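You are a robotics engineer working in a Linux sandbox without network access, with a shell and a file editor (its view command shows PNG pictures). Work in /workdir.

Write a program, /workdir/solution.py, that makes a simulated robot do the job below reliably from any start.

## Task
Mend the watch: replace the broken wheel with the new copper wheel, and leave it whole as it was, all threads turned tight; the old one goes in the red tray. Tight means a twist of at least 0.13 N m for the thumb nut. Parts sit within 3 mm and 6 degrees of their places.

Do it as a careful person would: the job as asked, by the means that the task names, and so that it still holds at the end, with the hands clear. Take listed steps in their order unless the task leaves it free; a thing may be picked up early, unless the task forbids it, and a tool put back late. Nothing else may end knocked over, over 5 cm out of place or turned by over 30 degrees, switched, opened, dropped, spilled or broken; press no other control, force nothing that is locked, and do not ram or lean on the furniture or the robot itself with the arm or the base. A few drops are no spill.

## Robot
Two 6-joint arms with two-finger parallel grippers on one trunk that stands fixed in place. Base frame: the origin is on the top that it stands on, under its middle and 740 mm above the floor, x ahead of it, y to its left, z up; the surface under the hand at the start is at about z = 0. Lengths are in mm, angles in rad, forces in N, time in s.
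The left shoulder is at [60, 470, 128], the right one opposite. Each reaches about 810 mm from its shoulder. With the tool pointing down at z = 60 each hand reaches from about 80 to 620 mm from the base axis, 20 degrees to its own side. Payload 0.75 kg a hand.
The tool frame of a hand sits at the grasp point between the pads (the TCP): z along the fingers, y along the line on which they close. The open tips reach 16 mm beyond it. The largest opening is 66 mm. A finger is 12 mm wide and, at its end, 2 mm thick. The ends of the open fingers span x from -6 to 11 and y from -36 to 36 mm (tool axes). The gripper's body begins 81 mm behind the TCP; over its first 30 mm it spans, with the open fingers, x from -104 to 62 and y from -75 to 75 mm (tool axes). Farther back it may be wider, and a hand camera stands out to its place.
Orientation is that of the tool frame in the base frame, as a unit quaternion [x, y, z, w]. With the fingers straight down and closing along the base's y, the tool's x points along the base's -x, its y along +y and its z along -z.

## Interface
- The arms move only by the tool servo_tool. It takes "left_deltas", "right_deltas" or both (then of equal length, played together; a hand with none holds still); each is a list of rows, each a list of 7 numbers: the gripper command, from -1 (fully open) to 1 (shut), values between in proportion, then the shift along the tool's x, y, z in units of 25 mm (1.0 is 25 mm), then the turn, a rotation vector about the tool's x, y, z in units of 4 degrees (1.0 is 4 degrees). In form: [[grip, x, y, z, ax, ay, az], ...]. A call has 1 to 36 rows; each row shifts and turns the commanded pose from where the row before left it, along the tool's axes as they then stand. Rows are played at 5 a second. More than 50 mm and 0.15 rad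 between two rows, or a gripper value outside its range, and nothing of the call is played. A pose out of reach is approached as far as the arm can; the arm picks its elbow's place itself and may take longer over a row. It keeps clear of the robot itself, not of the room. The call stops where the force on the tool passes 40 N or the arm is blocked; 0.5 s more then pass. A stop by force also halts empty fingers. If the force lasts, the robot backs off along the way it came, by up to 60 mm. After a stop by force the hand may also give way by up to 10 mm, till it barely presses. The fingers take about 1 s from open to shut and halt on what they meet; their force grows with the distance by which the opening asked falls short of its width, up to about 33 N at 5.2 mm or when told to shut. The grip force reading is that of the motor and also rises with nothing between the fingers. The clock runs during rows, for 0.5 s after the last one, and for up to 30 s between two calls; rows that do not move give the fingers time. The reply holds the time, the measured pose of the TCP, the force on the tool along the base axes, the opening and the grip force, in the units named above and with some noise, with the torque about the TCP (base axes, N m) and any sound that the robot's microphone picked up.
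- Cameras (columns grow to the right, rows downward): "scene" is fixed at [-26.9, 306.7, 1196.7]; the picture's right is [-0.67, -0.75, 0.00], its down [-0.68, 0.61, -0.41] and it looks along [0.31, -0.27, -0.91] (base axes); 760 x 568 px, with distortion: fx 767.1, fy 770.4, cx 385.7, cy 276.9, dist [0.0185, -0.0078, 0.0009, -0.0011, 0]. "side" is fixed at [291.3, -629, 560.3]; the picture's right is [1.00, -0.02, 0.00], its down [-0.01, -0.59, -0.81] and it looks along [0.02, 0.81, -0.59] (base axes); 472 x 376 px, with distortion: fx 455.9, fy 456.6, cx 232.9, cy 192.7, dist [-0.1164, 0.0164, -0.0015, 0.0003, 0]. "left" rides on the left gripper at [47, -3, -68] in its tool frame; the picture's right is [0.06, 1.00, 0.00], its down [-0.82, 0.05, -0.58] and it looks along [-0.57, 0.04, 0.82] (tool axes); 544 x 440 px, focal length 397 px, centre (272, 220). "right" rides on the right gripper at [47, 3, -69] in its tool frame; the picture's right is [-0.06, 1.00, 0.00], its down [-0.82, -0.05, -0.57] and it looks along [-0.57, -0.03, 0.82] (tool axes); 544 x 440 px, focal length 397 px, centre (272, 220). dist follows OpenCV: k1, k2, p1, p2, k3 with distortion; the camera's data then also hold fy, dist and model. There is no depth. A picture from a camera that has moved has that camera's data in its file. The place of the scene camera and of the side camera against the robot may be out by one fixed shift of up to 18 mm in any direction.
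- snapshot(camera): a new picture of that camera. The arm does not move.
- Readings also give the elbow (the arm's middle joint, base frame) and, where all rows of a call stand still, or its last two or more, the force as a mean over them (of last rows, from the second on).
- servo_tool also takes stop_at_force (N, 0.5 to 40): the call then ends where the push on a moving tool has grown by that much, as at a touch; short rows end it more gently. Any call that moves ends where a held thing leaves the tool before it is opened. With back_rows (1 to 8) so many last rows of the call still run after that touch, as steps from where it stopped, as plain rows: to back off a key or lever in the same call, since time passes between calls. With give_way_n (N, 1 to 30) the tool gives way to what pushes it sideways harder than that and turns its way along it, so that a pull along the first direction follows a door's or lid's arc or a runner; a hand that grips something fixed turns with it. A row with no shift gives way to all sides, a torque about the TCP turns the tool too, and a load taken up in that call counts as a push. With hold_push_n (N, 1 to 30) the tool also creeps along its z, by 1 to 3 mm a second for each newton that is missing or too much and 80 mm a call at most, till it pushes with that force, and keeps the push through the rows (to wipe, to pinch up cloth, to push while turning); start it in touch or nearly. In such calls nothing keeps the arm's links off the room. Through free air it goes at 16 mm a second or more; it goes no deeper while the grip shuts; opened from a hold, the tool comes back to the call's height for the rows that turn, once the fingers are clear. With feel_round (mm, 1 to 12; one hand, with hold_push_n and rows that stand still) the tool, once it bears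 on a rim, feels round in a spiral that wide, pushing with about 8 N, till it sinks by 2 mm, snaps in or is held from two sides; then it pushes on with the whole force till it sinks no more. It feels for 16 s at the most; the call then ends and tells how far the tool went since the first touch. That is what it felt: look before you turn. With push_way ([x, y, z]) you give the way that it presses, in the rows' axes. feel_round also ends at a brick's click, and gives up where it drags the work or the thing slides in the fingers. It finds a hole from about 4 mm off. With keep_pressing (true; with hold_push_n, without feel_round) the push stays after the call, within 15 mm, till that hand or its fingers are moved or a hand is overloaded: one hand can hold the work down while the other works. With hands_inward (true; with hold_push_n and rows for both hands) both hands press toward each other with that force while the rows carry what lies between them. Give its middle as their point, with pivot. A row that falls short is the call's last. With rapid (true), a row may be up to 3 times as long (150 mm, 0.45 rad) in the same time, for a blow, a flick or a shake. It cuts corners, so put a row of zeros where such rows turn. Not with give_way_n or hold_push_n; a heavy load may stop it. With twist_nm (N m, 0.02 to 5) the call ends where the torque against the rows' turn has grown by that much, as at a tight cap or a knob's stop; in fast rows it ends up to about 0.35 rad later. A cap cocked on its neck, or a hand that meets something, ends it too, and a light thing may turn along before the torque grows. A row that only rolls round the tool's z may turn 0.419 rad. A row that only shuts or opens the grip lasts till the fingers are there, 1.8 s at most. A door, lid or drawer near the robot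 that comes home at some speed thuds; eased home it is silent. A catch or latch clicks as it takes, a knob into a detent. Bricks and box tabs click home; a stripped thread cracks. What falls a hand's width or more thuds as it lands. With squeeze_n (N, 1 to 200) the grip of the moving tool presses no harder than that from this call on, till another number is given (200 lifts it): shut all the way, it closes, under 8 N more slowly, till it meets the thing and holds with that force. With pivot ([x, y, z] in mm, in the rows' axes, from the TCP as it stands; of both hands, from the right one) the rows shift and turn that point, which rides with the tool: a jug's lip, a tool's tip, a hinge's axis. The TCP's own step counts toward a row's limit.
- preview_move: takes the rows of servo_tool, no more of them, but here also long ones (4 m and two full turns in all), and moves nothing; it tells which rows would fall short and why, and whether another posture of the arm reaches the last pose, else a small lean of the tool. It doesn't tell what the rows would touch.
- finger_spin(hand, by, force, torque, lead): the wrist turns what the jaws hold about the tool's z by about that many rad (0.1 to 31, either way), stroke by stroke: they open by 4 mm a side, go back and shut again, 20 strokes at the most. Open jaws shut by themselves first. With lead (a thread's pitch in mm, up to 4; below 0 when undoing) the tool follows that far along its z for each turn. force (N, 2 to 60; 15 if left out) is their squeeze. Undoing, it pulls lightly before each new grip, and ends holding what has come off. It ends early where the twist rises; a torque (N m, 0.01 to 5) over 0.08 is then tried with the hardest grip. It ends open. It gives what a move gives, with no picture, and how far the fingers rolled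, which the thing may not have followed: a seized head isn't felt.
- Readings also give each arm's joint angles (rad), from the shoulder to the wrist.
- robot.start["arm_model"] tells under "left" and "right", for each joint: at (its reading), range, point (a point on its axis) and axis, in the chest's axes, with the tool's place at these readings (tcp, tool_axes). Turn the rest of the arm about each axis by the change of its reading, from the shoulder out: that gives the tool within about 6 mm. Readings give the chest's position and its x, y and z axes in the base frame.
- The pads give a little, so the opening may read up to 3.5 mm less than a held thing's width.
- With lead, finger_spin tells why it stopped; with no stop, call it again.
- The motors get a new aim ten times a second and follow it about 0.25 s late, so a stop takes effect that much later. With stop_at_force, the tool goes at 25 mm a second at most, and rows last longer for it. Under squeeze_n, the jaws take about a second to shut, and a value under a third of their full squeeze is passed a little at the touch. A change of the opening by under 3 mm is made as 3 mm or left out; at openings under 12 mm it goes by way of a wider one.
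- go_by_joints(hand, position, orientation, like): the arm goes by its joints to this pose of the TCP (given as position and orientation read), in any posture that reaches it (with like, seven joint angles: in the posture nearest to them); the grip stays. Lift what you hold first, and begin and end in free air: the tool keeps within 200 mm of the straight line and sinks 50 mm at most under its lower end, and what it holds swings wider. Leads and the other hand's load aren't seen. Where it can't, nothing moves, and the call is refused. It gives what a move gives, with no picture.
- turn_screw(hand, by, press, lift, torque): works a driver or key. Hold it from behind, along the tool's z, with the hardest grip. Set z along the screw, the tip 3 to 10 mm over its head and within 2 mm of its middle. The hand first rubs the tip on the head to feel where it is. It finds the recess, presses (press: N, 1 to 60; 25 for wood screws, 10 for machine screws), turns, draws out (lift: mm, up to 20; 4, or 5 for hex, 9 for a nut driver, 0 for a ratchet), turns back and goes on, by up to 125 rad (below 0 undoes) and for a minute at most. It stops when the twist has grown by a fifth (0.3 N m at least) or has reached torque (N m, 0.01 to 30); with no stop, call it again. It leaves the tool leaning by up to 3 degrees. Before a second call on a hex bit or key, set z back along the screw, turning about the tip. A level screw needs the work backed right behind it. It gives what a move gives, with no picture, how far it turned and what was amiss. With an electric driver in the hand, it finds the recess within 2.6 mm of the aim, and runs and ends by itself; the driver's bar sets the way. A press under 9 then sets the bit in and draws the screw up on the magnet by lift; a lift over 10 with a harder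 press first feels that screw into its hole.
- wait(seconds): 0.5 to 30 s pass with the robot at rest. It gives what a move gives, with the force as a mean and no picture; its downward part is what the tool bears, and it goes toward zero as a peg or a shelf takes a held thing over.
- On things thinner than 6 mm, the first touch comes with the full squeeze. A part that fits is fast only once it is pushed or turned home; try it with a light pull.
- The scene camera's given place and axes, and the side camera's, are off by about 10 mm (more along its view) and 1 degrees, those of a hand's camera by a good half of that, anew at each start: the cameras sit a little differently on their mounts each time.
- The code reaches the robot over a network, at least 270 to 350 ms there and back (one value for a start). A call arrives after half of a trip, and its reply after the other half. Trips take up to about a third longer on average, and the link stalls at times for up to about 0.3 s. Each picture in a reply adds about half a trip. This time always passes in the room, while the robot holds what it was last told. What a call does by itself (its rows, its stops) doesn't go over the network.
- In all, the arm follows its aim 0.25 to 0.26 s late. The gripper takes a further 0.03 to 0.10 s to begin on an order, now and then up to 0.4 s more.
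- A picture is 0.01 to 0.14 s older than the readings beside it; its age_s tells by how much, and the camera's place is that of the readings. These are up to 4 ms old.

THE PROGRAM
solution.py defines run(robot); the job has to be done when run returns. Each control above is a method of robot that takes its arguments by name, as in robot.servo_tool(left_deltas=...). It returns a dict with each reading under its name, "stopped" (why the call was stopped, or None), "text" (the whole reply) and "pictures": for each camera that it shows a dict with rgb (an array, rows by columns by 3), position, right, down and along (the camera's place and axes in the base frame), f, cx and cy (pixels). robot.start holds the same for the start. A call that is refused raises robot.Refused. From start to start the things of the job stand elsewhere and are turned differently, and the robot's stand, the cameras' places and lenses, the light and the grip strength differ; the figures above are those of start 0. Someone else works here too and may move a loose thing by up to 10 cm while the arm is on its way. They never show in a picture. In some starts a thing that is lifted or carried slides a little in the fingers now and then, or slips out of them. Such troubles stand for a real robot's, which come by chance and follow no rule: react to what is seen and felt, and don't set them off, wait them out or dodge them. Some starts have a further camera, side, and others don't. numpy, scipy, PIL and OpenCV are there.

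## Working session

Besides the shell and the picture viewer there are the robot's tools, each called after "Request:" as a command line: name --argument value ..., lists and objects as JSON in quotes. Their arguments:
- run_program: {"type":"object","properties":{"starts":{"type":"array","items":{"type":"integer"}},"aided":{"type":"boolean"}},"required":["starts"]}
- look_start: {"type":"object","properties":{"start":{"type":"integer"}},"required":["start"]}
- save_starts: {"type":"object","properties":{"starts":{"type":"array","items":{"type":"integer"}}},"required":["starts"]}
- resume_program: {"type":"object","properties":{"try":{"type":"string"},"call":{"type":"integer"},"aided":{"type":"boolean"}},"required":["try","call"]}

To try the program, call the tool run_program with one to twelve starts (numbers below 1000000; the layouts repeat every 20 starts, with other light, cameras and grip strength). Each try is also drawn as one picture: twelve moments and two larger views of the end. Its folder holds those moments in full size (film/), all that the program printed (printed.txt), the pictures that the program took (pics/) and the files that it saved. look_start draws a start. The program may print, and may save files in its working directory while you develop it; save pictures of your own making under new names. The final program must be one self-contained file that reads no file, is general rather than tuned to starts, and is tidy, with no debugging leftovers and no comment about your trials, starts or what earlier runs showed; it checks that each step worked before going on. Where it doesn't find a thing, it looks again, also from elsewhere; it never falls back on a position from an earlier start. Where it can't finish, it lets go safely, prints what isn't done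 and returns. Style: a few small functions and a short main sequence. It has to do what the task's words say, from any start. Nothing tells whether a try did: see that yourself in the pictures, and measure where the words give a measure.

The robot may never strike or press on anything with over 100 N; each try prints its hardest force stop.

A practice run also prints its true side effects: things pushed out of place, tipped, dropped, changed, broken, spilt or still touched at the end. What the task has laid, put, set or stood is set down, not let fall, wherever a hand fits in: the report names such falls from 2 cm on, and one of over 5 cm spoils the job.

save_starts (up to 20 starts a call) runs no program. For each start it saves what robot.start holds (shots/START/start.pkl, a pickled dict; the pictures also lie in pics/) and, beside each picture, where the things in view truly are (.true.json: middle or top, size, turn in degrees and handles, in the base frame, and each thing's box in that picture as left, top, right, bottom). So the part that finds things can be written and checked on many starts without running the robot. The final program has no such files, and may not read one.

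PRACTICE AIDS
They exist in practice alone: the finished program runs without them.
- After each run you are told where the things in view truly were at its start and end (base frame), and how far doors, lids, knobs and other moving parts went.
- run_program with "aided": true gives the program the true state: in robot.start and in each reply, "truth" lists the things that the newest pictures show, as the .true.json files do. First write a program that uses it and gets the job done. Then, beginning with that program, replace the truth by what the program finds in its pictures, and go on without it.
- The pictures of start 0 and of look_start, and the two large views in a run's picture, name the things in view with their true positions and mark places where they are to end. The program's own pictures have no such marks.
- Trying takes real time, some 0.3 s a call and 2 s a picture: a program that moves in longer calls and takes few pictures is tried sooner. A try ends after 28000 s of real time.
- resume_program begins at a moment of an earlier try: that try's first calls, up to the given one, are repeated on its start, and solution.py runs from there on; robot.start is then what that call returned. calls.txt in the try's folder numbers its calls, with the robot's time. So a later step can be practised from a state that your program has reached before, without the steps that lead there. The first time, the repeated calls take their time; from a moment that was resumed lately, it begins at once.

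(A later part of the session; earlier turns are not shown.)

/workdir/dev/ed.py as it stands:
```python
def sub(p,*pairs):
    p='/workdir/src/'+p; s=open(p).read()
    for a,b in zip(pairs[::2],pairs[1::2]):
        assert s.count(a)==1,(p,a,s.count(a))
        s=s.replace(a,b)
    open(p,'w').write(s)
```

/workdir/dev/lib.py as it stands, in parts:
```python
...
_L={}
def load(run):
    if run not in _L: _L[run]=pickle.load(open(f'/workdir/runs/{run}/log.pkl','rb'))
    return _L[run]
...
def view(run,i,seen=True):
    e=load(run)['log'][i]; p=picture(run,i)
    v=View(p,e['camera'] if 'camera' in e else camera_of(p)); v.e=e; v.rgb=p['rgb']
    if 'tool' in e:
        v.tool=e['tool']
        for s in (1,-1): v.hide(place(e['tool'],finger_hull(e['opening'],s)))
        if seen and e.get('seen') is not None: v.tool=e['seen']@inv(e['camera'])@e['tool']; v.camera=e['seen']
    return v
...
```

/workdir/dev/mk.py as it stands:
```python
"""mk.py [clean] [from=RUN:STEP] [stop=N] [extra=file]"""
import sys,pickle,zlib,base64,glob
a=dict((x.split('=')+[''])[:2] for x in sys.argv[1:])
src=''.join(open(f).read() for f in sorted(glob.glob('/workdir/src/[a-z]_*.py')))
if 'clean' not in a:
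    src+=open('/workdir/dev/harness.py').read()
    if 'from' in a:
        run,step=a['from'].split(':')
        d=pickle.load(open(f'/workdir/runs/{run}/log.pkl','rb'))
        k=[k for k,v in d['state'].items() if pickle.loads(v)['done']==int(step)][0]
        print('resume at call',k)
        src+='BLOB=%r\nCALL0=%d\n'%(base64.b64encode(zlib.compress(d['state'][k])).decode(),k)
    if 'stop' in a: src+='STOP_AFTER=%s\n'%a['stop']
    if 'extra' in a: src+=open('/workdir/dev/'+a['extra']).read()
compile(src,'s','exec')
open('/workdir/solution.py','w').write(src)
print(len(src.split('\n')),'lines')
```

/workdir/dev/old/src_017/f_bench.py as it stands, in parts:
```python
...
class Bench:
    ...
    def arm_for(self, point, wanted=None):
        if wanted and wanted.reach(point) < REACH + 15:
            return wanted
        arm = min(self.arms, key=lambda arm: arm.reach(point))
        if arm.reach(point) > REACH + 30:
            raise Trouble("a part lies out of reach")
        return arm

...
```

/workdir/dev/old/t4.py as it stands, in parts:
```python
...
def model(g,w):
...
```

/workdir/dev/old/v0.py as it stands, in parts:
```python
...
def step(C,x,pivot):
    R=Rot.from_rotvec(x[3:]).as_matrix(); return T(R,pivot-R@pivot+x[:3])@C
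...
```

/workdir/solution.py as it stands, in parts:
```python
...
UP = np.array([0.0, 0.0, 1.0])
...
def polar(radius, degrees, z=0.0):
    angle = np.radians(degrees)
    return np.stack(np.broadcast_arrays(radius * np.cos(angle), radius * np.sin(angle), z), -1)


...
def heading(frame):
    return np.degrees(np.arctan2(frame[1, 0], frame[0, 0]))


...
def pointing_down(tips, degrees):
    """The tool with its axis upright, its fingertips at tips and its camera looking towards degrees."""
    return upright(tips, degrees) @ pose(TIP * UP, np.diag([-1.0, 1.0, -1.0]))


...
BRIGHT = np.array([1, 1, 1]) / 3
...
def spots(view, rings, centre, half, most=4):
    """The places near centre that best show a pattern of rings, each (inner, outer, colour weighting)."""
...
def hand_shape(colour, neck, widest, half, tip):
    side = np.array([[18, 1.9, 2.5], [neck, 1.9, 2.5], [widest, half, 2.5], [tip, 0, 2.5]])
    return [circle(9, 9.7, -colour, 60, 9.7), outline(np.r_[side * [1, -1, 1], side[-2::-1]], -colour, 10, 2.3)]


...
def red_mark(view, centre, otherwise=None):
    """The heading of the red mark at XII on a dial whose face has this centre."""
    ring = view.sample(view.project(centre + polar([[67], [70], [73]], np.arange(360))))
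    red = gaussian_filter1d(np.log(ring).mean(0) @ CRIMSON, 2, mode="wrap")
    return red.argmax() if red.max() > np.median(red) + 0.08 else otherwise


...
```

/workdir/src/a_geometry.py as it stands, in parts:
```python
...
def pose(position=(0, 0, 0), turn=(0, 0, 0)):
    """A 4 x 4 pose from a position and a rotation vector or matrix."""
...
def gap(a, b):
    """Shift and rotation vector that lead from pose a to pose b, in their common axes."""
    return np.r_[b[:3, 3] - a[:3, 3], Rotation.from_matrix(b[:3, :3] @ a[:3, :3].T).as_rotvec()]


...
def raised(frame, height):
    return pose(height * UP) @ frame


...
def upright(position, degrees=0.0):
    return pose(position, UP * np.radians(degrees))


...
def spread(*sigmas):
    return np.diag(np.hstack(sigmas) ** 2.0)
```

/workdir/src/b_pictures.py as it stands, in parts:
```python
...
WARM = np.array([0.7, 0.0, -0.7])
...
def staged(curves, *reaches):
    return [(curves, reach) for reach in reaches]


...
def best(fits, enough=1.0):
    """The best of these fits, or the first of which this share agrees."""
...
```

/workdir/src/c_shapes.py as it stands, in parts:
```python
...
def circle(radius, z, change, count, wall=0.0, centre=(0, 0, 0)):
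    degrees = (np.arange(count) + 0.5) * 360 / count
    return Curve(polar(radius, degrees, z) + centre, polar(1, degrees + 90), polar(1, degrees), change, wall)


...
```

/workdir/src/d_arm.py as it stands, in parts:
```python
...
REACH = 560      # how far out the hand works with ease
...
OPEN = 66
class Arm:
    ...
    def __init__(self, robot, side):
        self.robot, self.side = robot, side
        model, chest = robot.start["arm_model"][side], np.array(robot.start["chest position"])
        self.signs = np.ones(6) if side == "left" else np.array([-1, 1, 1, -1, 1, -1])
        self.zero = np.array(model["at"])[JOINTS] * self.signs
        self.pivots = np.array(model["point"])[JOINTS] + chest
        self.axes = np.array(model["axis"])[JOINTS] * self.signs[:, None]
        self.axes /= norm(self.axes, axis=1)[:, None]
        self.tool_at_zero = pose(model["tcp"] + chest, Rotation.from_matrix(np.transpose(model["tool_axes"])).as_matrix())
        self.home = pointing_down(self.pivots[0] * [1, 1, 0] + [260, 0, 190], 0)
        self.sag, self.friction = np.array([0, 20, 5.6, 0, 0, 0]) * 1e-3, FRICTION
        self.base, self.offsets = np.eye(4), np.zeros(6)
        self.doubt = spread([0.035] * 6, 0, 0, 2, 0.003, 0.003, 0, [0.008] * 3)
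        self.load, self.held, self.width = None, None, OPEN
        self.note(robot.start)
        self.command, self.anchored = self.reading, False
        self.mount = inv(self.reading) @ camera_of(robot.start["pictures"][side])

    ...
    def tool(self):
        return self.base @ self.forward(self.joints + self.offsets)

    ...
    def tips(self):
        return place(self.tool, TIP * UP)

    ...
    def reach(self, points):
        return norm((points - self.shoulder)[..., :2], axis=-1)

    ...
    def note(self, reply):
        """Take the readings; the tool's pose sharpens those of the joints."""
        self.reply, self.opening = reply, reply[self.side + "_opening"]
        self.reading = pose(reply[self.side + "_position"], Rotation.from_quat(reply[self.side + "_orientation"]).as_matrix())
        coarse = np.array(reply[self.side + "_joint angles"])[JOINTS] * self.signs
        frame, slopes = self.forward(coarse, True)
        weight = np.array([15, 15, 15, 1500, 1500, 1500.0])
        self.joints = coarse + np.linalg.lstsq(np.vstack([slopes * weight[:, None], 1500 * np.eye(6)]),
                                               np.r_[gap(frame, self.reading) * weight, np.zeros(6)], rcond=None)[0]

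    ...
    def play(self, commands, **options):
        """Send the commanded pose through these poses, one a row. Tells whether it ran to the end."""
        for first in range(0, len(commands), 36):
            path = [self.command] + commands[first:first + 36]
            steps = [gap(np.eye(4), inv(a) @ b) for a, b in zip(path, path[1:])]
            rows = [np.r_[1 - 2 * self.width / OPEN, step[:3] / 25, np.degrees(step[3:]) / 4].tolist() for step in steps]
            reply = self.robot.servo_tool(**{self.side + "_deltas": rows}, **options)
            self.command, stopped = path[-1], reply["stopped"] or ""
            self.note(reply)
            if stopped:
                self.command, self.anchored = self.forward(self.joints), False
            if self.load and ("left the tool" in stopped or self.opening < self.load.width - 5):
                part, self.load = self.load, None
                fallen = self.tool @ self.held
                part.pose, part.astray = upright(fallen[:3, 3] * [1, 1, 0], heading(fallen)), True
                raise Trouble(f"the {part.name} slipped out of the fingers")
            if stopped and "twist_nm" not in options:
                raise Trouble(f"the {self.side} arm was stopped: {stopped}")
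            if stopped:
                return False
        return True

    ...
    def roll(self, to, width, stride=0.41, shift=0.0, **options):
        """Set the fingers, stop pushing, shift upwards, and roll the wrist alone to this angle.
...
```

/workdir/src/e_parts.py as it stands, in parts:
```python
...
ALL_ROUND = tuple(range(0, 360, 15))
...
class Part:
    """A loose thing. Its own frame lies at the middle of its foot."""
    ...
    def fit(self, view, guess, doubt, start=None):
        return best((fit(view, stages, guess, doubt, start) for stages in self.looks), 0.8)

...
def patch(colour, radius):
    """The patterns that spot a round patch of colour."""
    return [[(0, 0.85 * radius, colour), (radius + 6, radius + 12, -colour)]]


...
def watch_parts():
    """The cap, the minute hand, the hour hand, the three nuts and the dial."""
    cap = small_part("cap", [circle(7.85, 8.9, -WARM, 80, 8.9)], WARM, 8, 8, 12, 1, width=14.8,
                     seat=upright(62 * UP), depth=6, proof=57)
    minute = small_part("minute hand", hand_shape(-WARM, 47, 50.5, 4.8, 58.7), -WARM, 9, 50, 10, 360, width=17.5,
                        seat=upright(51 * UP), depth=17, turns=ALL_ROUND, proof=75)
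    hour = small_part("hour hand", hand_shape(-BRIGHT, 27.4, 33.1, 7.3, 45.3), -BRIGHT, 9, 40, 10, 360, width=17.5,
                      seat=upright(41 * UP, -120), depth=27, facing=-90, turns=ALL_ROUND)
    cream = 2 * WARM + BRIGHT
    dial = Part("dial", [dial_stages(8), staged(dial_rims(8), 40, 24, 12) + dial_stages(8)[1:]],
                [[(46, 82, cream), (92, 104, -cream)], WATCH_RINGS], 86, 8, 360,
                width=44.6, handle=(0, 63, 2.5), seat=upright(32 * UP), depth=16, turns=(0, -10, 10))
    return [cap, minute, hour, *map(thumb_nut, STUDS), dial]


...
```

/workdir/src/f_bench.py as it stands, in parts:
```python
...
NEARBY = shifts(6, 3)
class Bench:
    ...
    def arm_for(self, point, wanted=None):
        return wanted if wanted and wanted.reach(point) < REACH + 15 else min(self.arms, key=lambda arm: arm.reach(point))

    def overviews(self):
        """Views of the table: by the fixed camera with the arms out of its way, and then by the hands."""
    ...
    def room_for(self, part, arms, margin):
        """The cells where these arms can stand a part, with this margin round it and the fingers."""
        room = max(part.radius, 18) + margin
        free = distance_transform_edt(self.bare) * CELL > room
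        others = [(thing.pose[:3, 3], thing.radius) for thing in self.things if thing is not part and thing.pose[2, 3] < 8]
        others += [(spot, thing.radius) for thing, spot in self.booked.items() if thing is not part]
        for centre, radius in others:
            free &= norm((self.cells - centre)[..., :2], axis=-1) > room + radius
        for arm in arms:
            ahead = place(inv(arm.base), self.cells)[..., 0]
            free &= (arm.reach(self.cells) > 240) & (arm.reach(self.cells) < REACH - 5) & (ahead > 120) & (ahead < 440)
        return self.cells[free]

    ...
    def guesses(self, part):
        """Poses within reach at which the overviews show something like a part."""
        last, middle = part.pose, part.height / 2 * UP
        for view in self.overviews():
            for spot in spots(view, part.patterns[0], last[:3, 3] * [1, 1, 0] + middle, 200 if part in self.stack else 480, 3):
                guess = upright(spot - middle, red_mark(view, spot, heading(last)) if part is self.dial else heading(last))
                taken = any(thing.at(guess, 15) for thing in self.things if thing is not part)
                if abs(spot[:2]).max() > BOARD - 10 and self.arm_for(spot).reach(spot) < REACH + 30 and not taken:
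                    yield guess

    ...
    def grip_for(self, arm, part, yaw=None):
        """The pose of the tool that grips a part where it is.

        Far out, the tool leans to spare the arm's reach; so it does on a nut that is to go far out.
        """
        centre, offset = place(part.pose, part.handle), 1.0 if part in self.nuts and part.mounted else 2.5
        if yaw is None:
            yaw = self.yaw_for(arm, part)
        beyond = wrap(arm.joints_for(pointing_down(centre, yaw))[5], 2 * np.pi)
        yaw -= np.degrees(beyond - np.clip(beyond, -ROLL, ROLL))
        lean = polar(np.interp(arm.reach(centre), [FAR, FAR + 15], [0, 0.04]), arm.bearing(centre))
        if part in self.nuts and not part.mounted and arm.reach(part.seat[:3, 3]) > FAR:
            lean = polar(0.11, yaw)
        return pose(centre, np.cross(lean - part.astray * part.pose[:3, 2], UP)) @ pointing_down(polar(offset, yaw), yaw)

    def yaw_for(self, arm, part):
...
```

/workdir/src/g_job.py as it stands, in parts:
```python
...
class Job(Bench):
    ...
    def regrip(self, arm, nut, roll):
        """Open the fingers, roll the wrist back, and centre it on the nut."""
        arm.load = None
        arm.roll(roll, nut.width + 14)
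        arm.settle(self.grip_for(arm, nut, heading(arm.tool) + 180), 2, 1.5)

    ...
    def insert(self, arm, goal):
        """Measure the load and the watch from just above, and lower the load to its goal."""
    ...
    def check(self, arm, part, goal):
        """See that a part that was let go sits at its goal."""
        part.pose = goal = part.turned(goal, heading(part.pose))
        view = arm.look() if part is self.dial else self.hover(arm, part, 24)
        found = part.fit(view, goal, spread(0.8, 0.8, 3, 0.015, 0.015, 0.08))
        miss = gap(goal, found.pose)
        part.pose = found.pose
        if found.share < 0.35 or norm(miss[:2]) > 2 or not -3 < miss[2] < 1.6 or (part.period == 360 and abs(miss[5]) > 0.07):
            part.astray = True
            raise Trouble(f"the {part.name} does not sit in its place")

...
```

View /workdir/v/c.png

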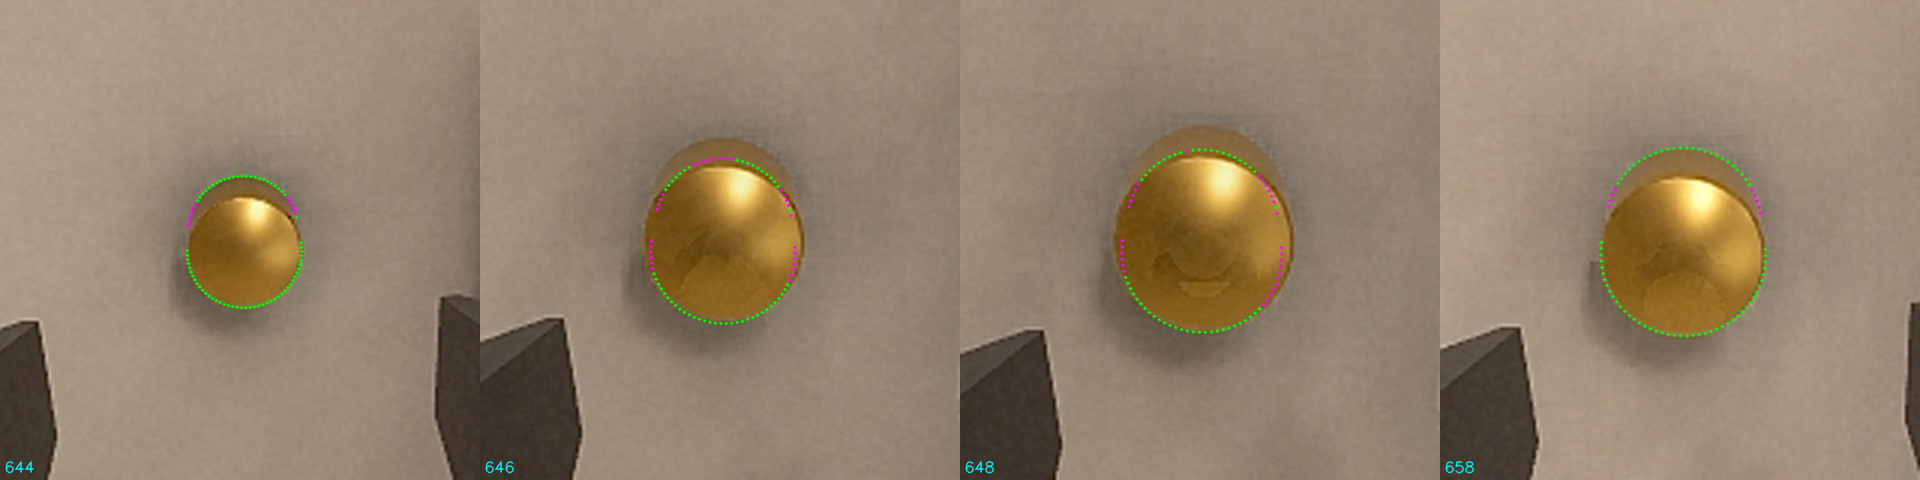

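```bash
cd /workdir; cat > dev/t39.py <<'E'
exec(open('/workdir/dev/lib.py').read())
from multiprocessing import Pool
def job(run):
    out=[]
    try: d=load(run)
    except Exception: return out
    prev=None
    for i,e in enumerate(d['log']):
        for name,fr,ok in e.get('finds',[]):
            if name!='cap' or not ok: continue
            v=view(run,i)
            guess=upright(fr[:3,3]*[1,1,0]+[0,0,62 if fr[2,3]>40 else 0])
            if 'search' in e['stack'] and fr[2,3]<-5: guess=prev
            prev=guess
            row=[run,i,fr[:3,3].round(1)]
            for r,z,wall in ((7.85,8.9,8.9),(7.85,8.9,0)):
                f=fit(v,staged([circle(r,z,-WARM,80,wall)],14,8,4,3),guess,spread(5,5,3,.015,.015,.15))
                row+=[round(f.share,2),f.count,f.pose[:3,3].round(1)]
            out.append(row)
    _L.clear()
    return out
runs=[os.path.basename(p) for p in sorted(glob.glob('/workdir/runs/02[45]_*'))]
with Pool(6) as p: R=sum(p.map(job,runs),[])
for r in R:
    if r[3]<0.83 or r[6]*r[7]>r[3]*r[4]: print(*r)
print(len(R))
E
python3 dev/t39.py; nproc
```

```text
024_start300 689 [-100.7  147.9    0.5] 0.91 73 [-100.8  147.9    0.6] 0.95 76 [-100.8  147.9    0.8]
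024_start301 634 [-148.5  102.     1.1] 0.86 69 [-148.5  102.1    1.2] 0.9 72 [-148.7  102.1    1.7]
024_start301 636 [-148.3  101.8    0.9] 0.9 72 [-148.3  101.8    0.9] 1.0 80 [-148.5  101.9    1.4]
024_start304 765 [-100.3  148.     1.2] 0.88 70 [-100.3  148.     1.2] 0.92 74 [-100.5  148.     1.7]
024_start304 767 [-100.   148.1    0.5] 0.92 74 [-100.   148.1    0.4] 0.98 78 [-100.2  148.1    0.9]
024_start309 668 [  80.1 -146.9   -0.1] 0.88 70 [  80.1 -146.9   -0.2] 0.9 72 [  79.7 -146.8    0.7]
024_start309 670 [  79.7 -146.9    0.2] 0.91 73 [  79.7 -146.9    0.2] 0.96 77 [  79.7 -146.9    0.4]
024_start310 635 [-149.1  101.     1.2] 0.84 67 [-149.2  101.     1.2] 0.94 75 [-149.4  101.     1.7]
024_start310 637 [-148.9  100.9    0.9] 0.92 74 [-148.9  100.9    0.9] 0.98 78 [-149.1  100.9    1.3]
024_start313 664 [-99.7 145.5   0.2] 0.84 67 [-99.7 145.5   0.3] 0.9 72 [-100.   145.5    1.1]
024_start313 666 [-99.7 145.6   0.3] 0.89 71 [-99.7 145.6   0.2] 1.0 80 [-100.   145.6    0.9]
024_start315 672 [-99.1 149.2  -0.2] 0.82 66 [-99.1 149.2  -0.2] 0.92 74 [-99.7 149.2   1.3]
024_start315 674 [-99.8 149.1   0.9] 0.91 73 [-99.8 149.1   0.9] 1.0 80 [-100.1  149.2    1.3]
024_start316 39 [-0.1  0.  61.9] 0.81 65 [-0.1  0.  61.9] 0.46 37 [-3.5  0.2 70.5]
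024_start318 665 [-99.1 148.7   0.6] 0.92 74 [-99.1 148.7   0.6] 0.98 78 [-99.4 148.7   1.4]
024_start318 667 [-99.1 148.9   0.3] 0.94 75 [-99.1 148.9   0.2] 1.0 80 [-99.2 149.    0.5]
025_start403 644 [ -83.1 -143.5    1.3] 0.86 69 [ -83.1 -143.5    1.4] 0.98 78 [ -83.1 -143.5    1.5]
025_start403 646 [ -78.2 -144.5  -11.4] 0.89 71 [ -83.7 -144.     0.8] 0.98 78 [ -83.7 -143.9    1. ]
025_start403 648 [ -78.3 -144.6  -11.2] 0.46 37 [ -79.8 -144.2   -7.1] 1.0 80 [ -83.6 -143.9    1.2]
025_start403 656 [ -83.3 -143.8    1. ] 0.86 69 [ -83.3 -143.8    0.9] 1.0 80 [ -83.4 -143.8    1.2]
025_start403 658 [ -83.6 -144.     1.1] 0.91 73 [ -83.6 -144.     1. ] 1.0 80 [ -83.6 -143.9    1.2]
025_start404 656 [-88.6 146.9   0.7] 0.85 68 [-88.6 146.9   0.8] 0.86 69 [-89.1 146.9   2. ]
025_start406 660 [-36.4 147.1   0.9] 0.96 77 [-36.4 147.1   0.9] 1.0 80 [-36.7 147.2   1.3]
025_start408 713 [-101.   148.2    0.7] 0.91 73 [-101.   148.2    0.7] 0.96 77 [-101.3  148.2    1.4]
025_start411 696 [-100.1  147.7    0.7] 0.88 70 [-100.1  147.7    0.6] 0.94 75 [-100.6  147.7    1.7]
025_start411 698 [-100.1  147.7    0.3] 0.91 73 [-100.2  147.7    0.3] 0.99 79 [-100.3  147.7    0.7]
025_start412 750 [-100.7  148.1    0.3] 0.81 65 [-100.7  148.1    0.3] 0.91 73 [-101.   148.1    1. ]
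025_start412 752 [-100.8  148.3    0.5] 0.91 73 [-100.8  148.3    0.5] 1.0 80 [-100.8  148.3    0.7]
025_start417 677 [-99.2 147.1   0. ] 0.86 69 [-99.2 147.1   0. ] 1.0 80 [-99.5 147.1   0.7]
025_start417 679 [-99.3 147.2  -0. ] 0.91 73 [-99.3 147.2   0. ] 0.99 79 [-99.4 147.2   0.2]
025_start418 661 [-207.4  -81.6    1.8] 0.88 70 [-207.4  -81.7    1.8] 0.98 78 [-207.7  -81.6    2.5]
025_start418 663 [-207.1  -81.6    1. ] 0.9 72 [-207.1  -81.6    1. ] 1.0 80 [-207.2  -81.6    1. ]
025_start419 668 [-100.8  146.1   -0.2] 0.88 70 [-100.8  146.1   -0.2] 0.94 75 [-101.1  146.     0.4]
73
2
```

```bash
cd /workdir; cat > dev/t40.py <<'E'
exec(open('/workdir/dev/lib.py').read())
from multiprocessing import Pool
def job(run):
    out=[]
    try: d=load(run)
    except Exception: return out
    for i,e in enumerate(d['log']):
        if e['name']!='snapshot' or e.get('held') is None or not 14<e['opening']<15.6: continue
        v=view(run,i,False); tool=e['tool']
        row=[run,i,e['stack'][:3]]
        res=[]
        for walls in ((8.9,),(8.9,0)):
            cap=watch_parts()[0]; cap.looks=[staged([circle(7.85,8.9,-WARM,80,w)],14,8,4,3) for w in walls]
            axes,guess=np.kron(np.eye(2),tool[:3,:3]),tool@e['held']
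            doubt=spread(2,0.4,1.2,0.01,0.03,0.06)
            starts=[raised(guess,-s) for s in (0,3,6)]+[s@guess for s in NEARBY[1:9]]
            f=best((cap.fit(v,guess,axes@doubt@axes.T,s) for s in starts),0.75)
            res.append(f); row+=[round(f.share,2),f.count,(inv(tool)@f.pose)[:3,3].round(1)]
        out.append((norm(gap(res[0].pose,res[1].pose)[:3]),row))
    _L.clear()
    return out
runs=[os.path.basename(p) for p in sorted(glob.glob('/workdir/runs/02[45]_*'))]
with Pool(2) as p: R=sum(p.map(job,runs),[])
for d,r in sorted(R,key=lambda x:-x[0])[:14]: print(round(d,2),*r)
print(len(R))
E
python3 dev/t40.py
```

```text
3.75 024_start300 700 ['observe', 'insert', 'put_on'] 0.64 34 [ 2.7 -0.  19.6] 0.73 35 [ 5.3 -0.6 22.3]
3.6 024_start304 778 ['observe', 'insert', 'put_on'] 0.62 34 [ 1.8  0.2 19.7] 0.77 36 [ 5.4  0.2 20.1]
3.38 024_start318 678 ['observe', 'insert', 'put_on'] 0.64 34 [ 3.3  0.  18.8] 0.7 33 [ 6.5 -0.2 19.7]
0.91 024_start306 44 ['observe', 'pull', 'take'] 0.58 31 [ 2.7 -0.1 18. ] 0.62 30 [ 2.5 -0.  18.9]
0.28 024_start315 685 ['observe', 'insert', 'put_on'] 0.71 39 [ 1.6 -0.  21.2] 0.78 39 [ 1.8 -0.  21.1]
0.0 024_start300 44 ['observe', 'pull', 'take'] 0.77 41 [ 2.6 -0.1 19.3] 0.77 41 [ 2.6 -0.1 19.3]
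0.0 024_start300 45 ['take', 'take_off', 'attempt'] 0.77 41 [ 2.4 -0.1 19.8] 0.77 41 [ 2.4 -0.1 19.8]
0.0 024_start300 50 ['observe', 'set_down', 'park'] 1.0 52 [ 2.5 -0.  19.3] 1.0 52 [ 2.5 -0.  19.3]
0.0 024_start300 694 ['take', 'fetch', 'put_on'] 1.0 54 [ 2.3  0.  20.6] 1.0 54 [ 2.3  0.  20.6]
0.0 024_start301 44 ['observe', 'pull', 'take'] 0.96 51 [ 2.8  0.  17.5] 0.96 51 [ 2.8  0.  17.5]
0.0 024_start301 45 ['take', 'take_off', 'attempt'] 0.91 48 [ 2.8  0.  17.6] 0.91 48 [ 2.8  0.  17.6]
0.0 024_start301 50 ['observe', 'set_down', 'park'] 1.0 53 [ 2.9  0.  17.3] 1.0 53 [ 2.9  0.  17.3]
0.0 024_start301 641 ['take', 'fetch', 'put_on'] 1.0 54 [ 2.7  0.1 19.6] 1.0 54 [ 2.7  0.1 19.6]
0.0 024_start301 647 ['observe', 'insert', 'put_on'] 0.94 51 [ 2.7  0.1 19.7] 0.94 51 [ 2.7  0.1 19.7]
119
```

```bash
cd /workdir; sed -i 's/for walls in ((8.9,),(8.9,0)):/for k in (1,2):/; s/cap.looks=\[staged.*/W,T=[[circle(7.85,8.9,-WARM,80,w)] for w in (8.9,0)]; cap.looks=[staged(W,14,8,4,3),staged(T,14,8,4)+staged(W,3)][:k]/' dev/t40.py; python3 dev/t40.py | head -6
sed -i 's/f=fit(v,staged(\[circle(r,z,-WARM,80,wall)\],14,8,4,3),guess/f=fit(v,staged([circle(r,z,-WARM,80,wall)],14,8,4)+staged([circle(r,z,-WARM,80,8.9)],3),guess/' dev/t39.py; python3 dev/t39.py
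```

```text
1.0 024_start306 44 ['observe', 'pull', 'take'] 0.58 31 [ 2.7 -0.1 18. ] 0.6 32 [ 2.3 -0.  18.9]
0.52 024_start315 685 ['observe', 'insert', 'put_on'] 0.71 39 [ 1.6 -0.  21.2] 0.75 41 [ 1.4  0.  21.7]
0.4 025_start406 48 ['observe', 'pull', 'take'] 0.66 35 [ 2.4 -0.1 18.9] 0.71 36 [ 2.6 -0.1 18.6]
0.39 024_start318 44 ['observe', 'pull', 'take'] 0.76 41 [ 2.4  0.  20.2] 0.78 42 [ 2.3  0.1 20.5]
0.31 024_start310 649 ['observe', 'insert', 'put_on'] 0.74 40 [ 1.9 -0.1 20.5] 0.75 41 [ 2.  -0.1 20.2]
0.22 025_start416 759 ['observe', 'insert', 'put_on'] 0.78 42 [ 2.4  0.  21.2] 0.81 42 [ 2.4  0.1 21.4]
024_start302 783 [-98.6 147.3  -0.7] 0.86 69 [-98.7 147.3  -0.6] 0.88 70 [-98.7 147.3  -0.5]
024_start302 785 [-99.3 147.2  -0.1] 0.89 71 [-99.3 147.2  -0.1] 0.92 74 [-99.3 147.2   0. ]
024_start302 815 [-100.   147.4   -0.2] 0.9 72 [-100.1  147.4   -0.1] 0.92 74 [-100.1  147.4   -0.1]
024_start309 668 [  80.1 -146.9   -0.1] 0.88 70 [  80.1 -146.9   -0.2] 0.89 71 [  80.  -146.9    0.1]
024_start309 670 [  79.7 -146.9    0.2] 0.91 73 [  79.7 -146.9    0.2] 0.92 74 [  79.7 -146.9    0.2]
024_start310 635 [-149.1  101.     1.2] 0.84 67 [-149.2  101.     1.2] 0.89 71 [-149.1  101.     1.2]
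024_start313 664 [-99.7 145.5   0.2] 0.84 67 [-99.7 145.5   0.3] 0.85 68 [-99.7 145.5   0.4]
024_start313 666 [-99.7 145.6   0.3] 0.89 71 [-99.7 145.6   0.2] 0.9 72 [-99.8 145.6   0.4]
024_start315 672 [-99.1 149.2  -0.2] 0.82 66 [-99.1 149.2  -0.2] 0.82 66 [-99.2 149.2   0. ]
024_start316 39 [-0.1  0.  61.9] 0.81 65 [-0.1  0.  61.9] 0.35 28 [-0.5  0.1 62.9]
024_start318 667 [-99.1 148.9   0.3] 0.94 75 [-99.1 148.9   0.2] 0.95 76 [-99.1 148.9   0.2]
025_start403 648 [ -78.3 -144.6  -11.2] 0.46 37 [ -79.8 -144.2   -7.1] 0.9 72 [ -83.5 -143.9    1. ]
025_start406 660 [-36.4 147.1   0.9] 0.96 77 [-36.4 147.1   0.9] 0.98 78 [-36.5 147.1   0.9]
025_start411 696 [-100.1  147.7    0.7] 0.88 70 [-100.1  147.7    0.6] 0.9 72 [-100.3  147.7    1. ]
025_start412 750 [-100.7  148.1    0.3] 0.81 65 [-100.7  148.1    0.3] 0.81 65 [-100.7  148.1    0.4]
025_start416 748 [-98.5 148.3   0.6] 0.9 72 [-98.5 148.3   0.6] 0.91 73 [-98.6 148.3   0.7]
025_start417 679 [-99.3 147.2  -0. ] 0.91 73 [-99.3 147.2   0. ] 0.92 74 [-99.3 147.2   0. ]
025_start419 668 [-100.8  146.1   -0.2] 0.88 70 [-100.8  146.1   -0.2] 0.89 71 [-100.9  146.     0.1]
025_start426 659 [-100.   145.4    1. ] 0.89 71 [-100.   145.4    1.1] 0.91 73 [-100.1  145.4    1.5]
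73
```

```bash
cd /workdir; cat dev/ed.py; awk 'length>120{print FILENAME": "FNR": "length}' src/*.py; grep -n "small_part" src/*.py dev/*.py | cut -c1-120
```

```text
def sub(p,*pairs):
    p='/workdir/src/'+p; s=open(p).read()
    for a,b in zip(pairs[::2],pairs[1::2]):
        assert s.count(a)==1,(p,a,s.count(a))
        s=s.replace(a,b)
    open(p,'w').write(s)
src/d_arm.py: 32: 122
src/d_arm.py: 105: 126
src/d_arm.py: 164: 121
src/f_bench.py: 48: 122
src/f_bench.py: 151: 123
src/f_bench.py: 175: 127
src/f_bench.py: 176: 123
src/f_bench.py: 208: 121
src/g_job.py: 216: 126
src/e_parts.py:63:def small_part(name, curves, colour, body, *sizes, **details):
src/e_parts.py:84:    cap = small_part("cap", [circle(7.85, 8.9, -WARM, 80, 8.9)], WARM, 8, 8, 12, 1, width=14.8,
src/e_parts.py:86:    minute = small_part("minute hand", hand_shape(-WARM, 47, 50.5, 4.8, 58.7), -WARM, 9, 50, 10, 360, 
src/e_parts.py:88:    hour = small_part("hour hand", hand_shape(-BRIGHT, 27.4, 33.1, 7.3, 45.3), -BRIGHT, 9, 40, 10, 360
```

```bash
cd /workdir; cat > /tmp/e1.py <<'E'
import sys; sys.path.insert(0,'/workdir/dev')
from ed import sub
sub('e_parts.py',
'''def small_part(name, curves, colour, body, *sizes, **details):
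    return Part(name, [staged(curves, 14, 8, 4, 3)], patch(colour, body), *sizes, **details)
''','''def centre_cap():
    """Its wall may mirror the ground; then the fit begins with the top alone."""
    whole, top = ([circle(7.85, 8.9, -WARM, 80, wall)] for wall in (8.9, 0))
    looks = [staged(whole, 14, 8, 4, 3), staged(top, 14, 8, 4) + staged(whole, 3)]
    return Part("cap", looks, patch(WARM, 8), 8, 12, 1, width=14.8, seat=upright(62 * UP), depth=6, proof=57)


def watch_hand(name, colour, blade, radius, **details):
    looks = [staged(hand_shape(colour, *blade), 14, 8, 4, 3)]
    return Part(name, looks, patch(colour, 9), radius, 10, 360, width=17.5, turns=ALL_ROUND, **details)
''',
'''    cap = small_part("cap", [circle(7.85, 8.9, -WARM, 80, 8.9)], WARM, 8, 8, 12, 1, width=14.8,
                     seat=upright(62 * UP), depth=6, proof=57)
    minute = small_part("minute hand", hand_shape(-WARM, 47, 50.5, 4.8, 58.7), -WARM, 9, 50, 10, 360, width=17.5,
                        seat=upright(51 * UP), depth=17, turns=ALL_ROUND, proof=75)
    hour = small_part("hour hand", hand_shape(-BRIGHT, 27.4, 33.1, 7.3, 45.3), -BRIGHT, 9, 40, 10, 360, width=17.5,
                      seat=upright(41 * UP, -120), depth=27, facing=-90, turns=ALL_ROUND)
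''','''    minute = watch_hand("minute hand", -WARM, (47, 50.5, 4.8, 58.7), 50, seat=upright(51 * UP), depth=17, proof=75)
    hour = watch_hand("hour hand", -BRIGHT, (27.4, 33.1, 7.3, 45.3), 40,
                      seat=upright(41 * UP, -120), depth=27, facing=-90)
''','return [cap, minute, hour,','return [centre_cap(), minute, hour,')
sub('d_arm.py',
'''        self.tool_at_zero = pose(model["tcp"] + chest, Rotation.from_matrix(np.transpose(model["tool_axes"])).as_matrix())
''','''        tool_axes = Rotation.from_matrix(np.transpose(model["tool_axes"])).as_matrix()
        self.tool_at_zero = pose(model["tcp"] + chest, tool_axes)
''',
'''        self.reading = pose(reply[self.side + "_position"], Rotation.from_quat(reply[self.side + "_orientation"]).as_matrix())
''','''        turn = Rotation.from_quat(reply[self.side + "_orientation"]).as_matrix()
        self.reading = pose(reply[self.side + "_position"], turn)
''',
'''            rows = [np.r_[1 - 2 * self.width / OPEN, step[:3] / 25, np.degrees(step[3:]) / 4].tolist() for step in steps]
''','''            grip = 1 - 2 * self.width / OPEN
            rows = [np.r_[grip, step[:3] / 25, np.degrees(step[3:]) / 4].tolist() for step in steps]
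''')
sub('f_bench.py',
'''        return wanted if wanted and wanted.reach(point) < REACH + 15 else min(self.arms, key=lambda arm: arm.reach(point))
''','''        if wanted and wanted.reach(point) < REACH + 15:
            return wanted
        return min(self.arms, key=lambda arm: arm.reach(point))
''',
'''        others = [(thing.pose[:3, 3], thing.radius) for thing in self.things if thing is not part and thing.pose[2, 3] < 8]
        others += [(spot, thing.radius) for thing, spot in self.booked.items() if thing is not part]
        for centre, radius in others:
            free &= norm((self.cells - centre)[..., :2], axis=-1) > room + radius
''','''        standing = [(thing, thing.pose[:3, 3]) for thing in self.things if thing.pose[2, 3] < 8]
        for thing, centre in chain(standing, self.booked.items()):
            if thing is not part:
                free &= norm((self.cells - centre)[..., :2], axis=-1) > room + thing.radius
''',
'''        last, middle = part.pose, part.height / 2 * UP
        for view in self.overviews():
            for spot in spots(view, part.patterns[0], last[:3, 3] * [1, 1, 0] + middle, 200 if part in self.stack else 480, 3):
                guess = upright(spot - middle, red_mark(view, spot, heading(last)) if part is self.dial else heading(last))
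''','''        last, middle, half = part.pose, part.height / 2 * UP, 200 if part in self.stack else 480
        for view in self.overviews():
            for spot in spots(view, part.patterns[0], last[:3, 3] * [1, 1, 0] + middle, half, 3):
                turn = red_mark(view, spot, heading(last)) if part is self.dial else heading(last)
                guess = upright(spot - middle, turn)
''',
'''        return pose(centre, np.cross(lean - part.astray * part.pose[:3, 2], UP)) @ pointing_down(polar(offset, yaw), yaw)
''','''        lean = lean - part.astray * part.pose[:3, 2]
        return pose(centre, np.cross(lean, UP)) @ pointing_down(polar(offset, yaw), yaw)
''')
sub('g_job.py',
'''        if found.share < 0.35 or norm(miss[:2]) > 2 or not -3 < miss[2] < 1.6 or (part.period == 360 and abs(miss[5]) > 0.07):
''','''        twisted = part.period == 360 and abs(miss[5]) > 0.07
        if found.share < 0.35 or norm(miss[:2]) > 2 or not -3 < miss[2] < 1.6 or twisted:
''',
'''        """Open the fingers, roll the wrist back, and centre it on the nut."""
        arm.load = None
        arm.roll(roll, nut.width + 14)
''','''        """Open the fingers, roll the wrist back with them clear of the dial, and centre it on the nut."""
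        arm.load = None
        arm.roll(roll, nut.width + 14, shift=max(0, nut.seat[2, 3] + 4 - arm.tips[2]))
''')
E
python3 /tmp/e1.py; awk 'length>120{print FILENAME": "FNR": "length}' src/*.py; python3 dev/mk.py clean; python3 -m pyflakes solution.py 2>&1 | head; python3 - <<'E'
import importlib.util, numpy as np, pickle, glob
def mod(src):
    g={}; exec(compile(src,'s','exec'),g); return g
import sys, types
new=open('/workdir/solution.py').read()
old=''.join(open(f).read() for f in sorted(glob.glob('/workdir/dev/old/src_025/[a-z]_*.py')))
def parts(src):
    m=types.ModuleType('m'); sys.modules['m']=m; exec(compile(src,'s','exec'),m.__dict__); return m.watch_parts()
for a,b in zip(parts(old),parts(new)):
    for k in a.__dict__:
        if pickle.dumps(repr(getattr(a,k)))!=pickle.dumps(repr(getattr(b,k))): print(a.name,k,'differs')
E
grep -n "#" solution.py | cut -c1-130
```

```text
1329 lines
python3.13: No module named pyflakes
cap looks differs
17:# ---------------------------------------------------------------- geometry
75:# ---------------------------------------------------------------- pictures
77:# Weightings of a picture's log colours.
153:# An edge: its points, its direction there, the way across it, and the colour weighting that rises on that
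154:# way ("line" for a dark line). Where a wall hangs from the edge and faces the eye, its foot is seen instead.
220:# ---------------------------------------------------------------- shapes
321:# ---------------------------------------------------------------- arms
330:ROLL = 2.95      # rad that the wrist may roll either way
331:STRETCH = 603    # the farthest that the wrist gets from the shoulder
332:REACH = 560      # how far out the hand works with ease
333:FAR = 565        # from here on the arm is too straight for fine moves
363:    # -- kinematics
421:    # -- readings and pictures
479:    # -- motion
599:# ---------------------------------------------------------------- parts
609:    looks: list                 # for each way that it can look, the stages that fit its edges
610:    patterns: list              # how to spot it, on the table first
613:    period: float               # it looks the same after this turn
614:    width: float = 0            # between the shut fingers
615:    handle: tuple = (0, 0, 3)   # where the fingertips go
616:    seat: np.ndarray = None     # its place in the watch
617:    depth: float = 0            # how far above the seat it comes free
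618:    facing: float = 0           # where the hand's camera looks when the part is gripped at its seat
619:    turns: tuple = (0,)         # the turns from its last heading at which to look for it
620:    proof: int = 66             # how many of its edge points have to be found to know it anywhere
622:    astray: bool = False        # whether it was lost hold of, and may lie anywhere and aslant
623:    misses: int = 0             # how often it was sought or reached for in vain since it was last held
720:# ---------------------------------------------------------------- looking
722:HIGH = 98   # fingertips at this height carry a part clear over the watch
723:LOW = 50    # and at this one over all else
726:LEVELS = (0, 12, 28, 44, 58)   # the heights at which a part may lie on the watch
779:    # -- the watch
852:    # -- the table
888:    # -- the parts
994:# ---------------------------------------------------------------- handling
996:THREAD = 6              # turns, of 1 mm each, that a nut has on its stud
997:STROKE = ROLL / np.pi   # turns in one sweep of the wrist
998:TIGHT = 0.18            # N m
1004:    # -- holding
1107:    # -- nuts
1150:    # -- building up
1212:    # -- steps
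```

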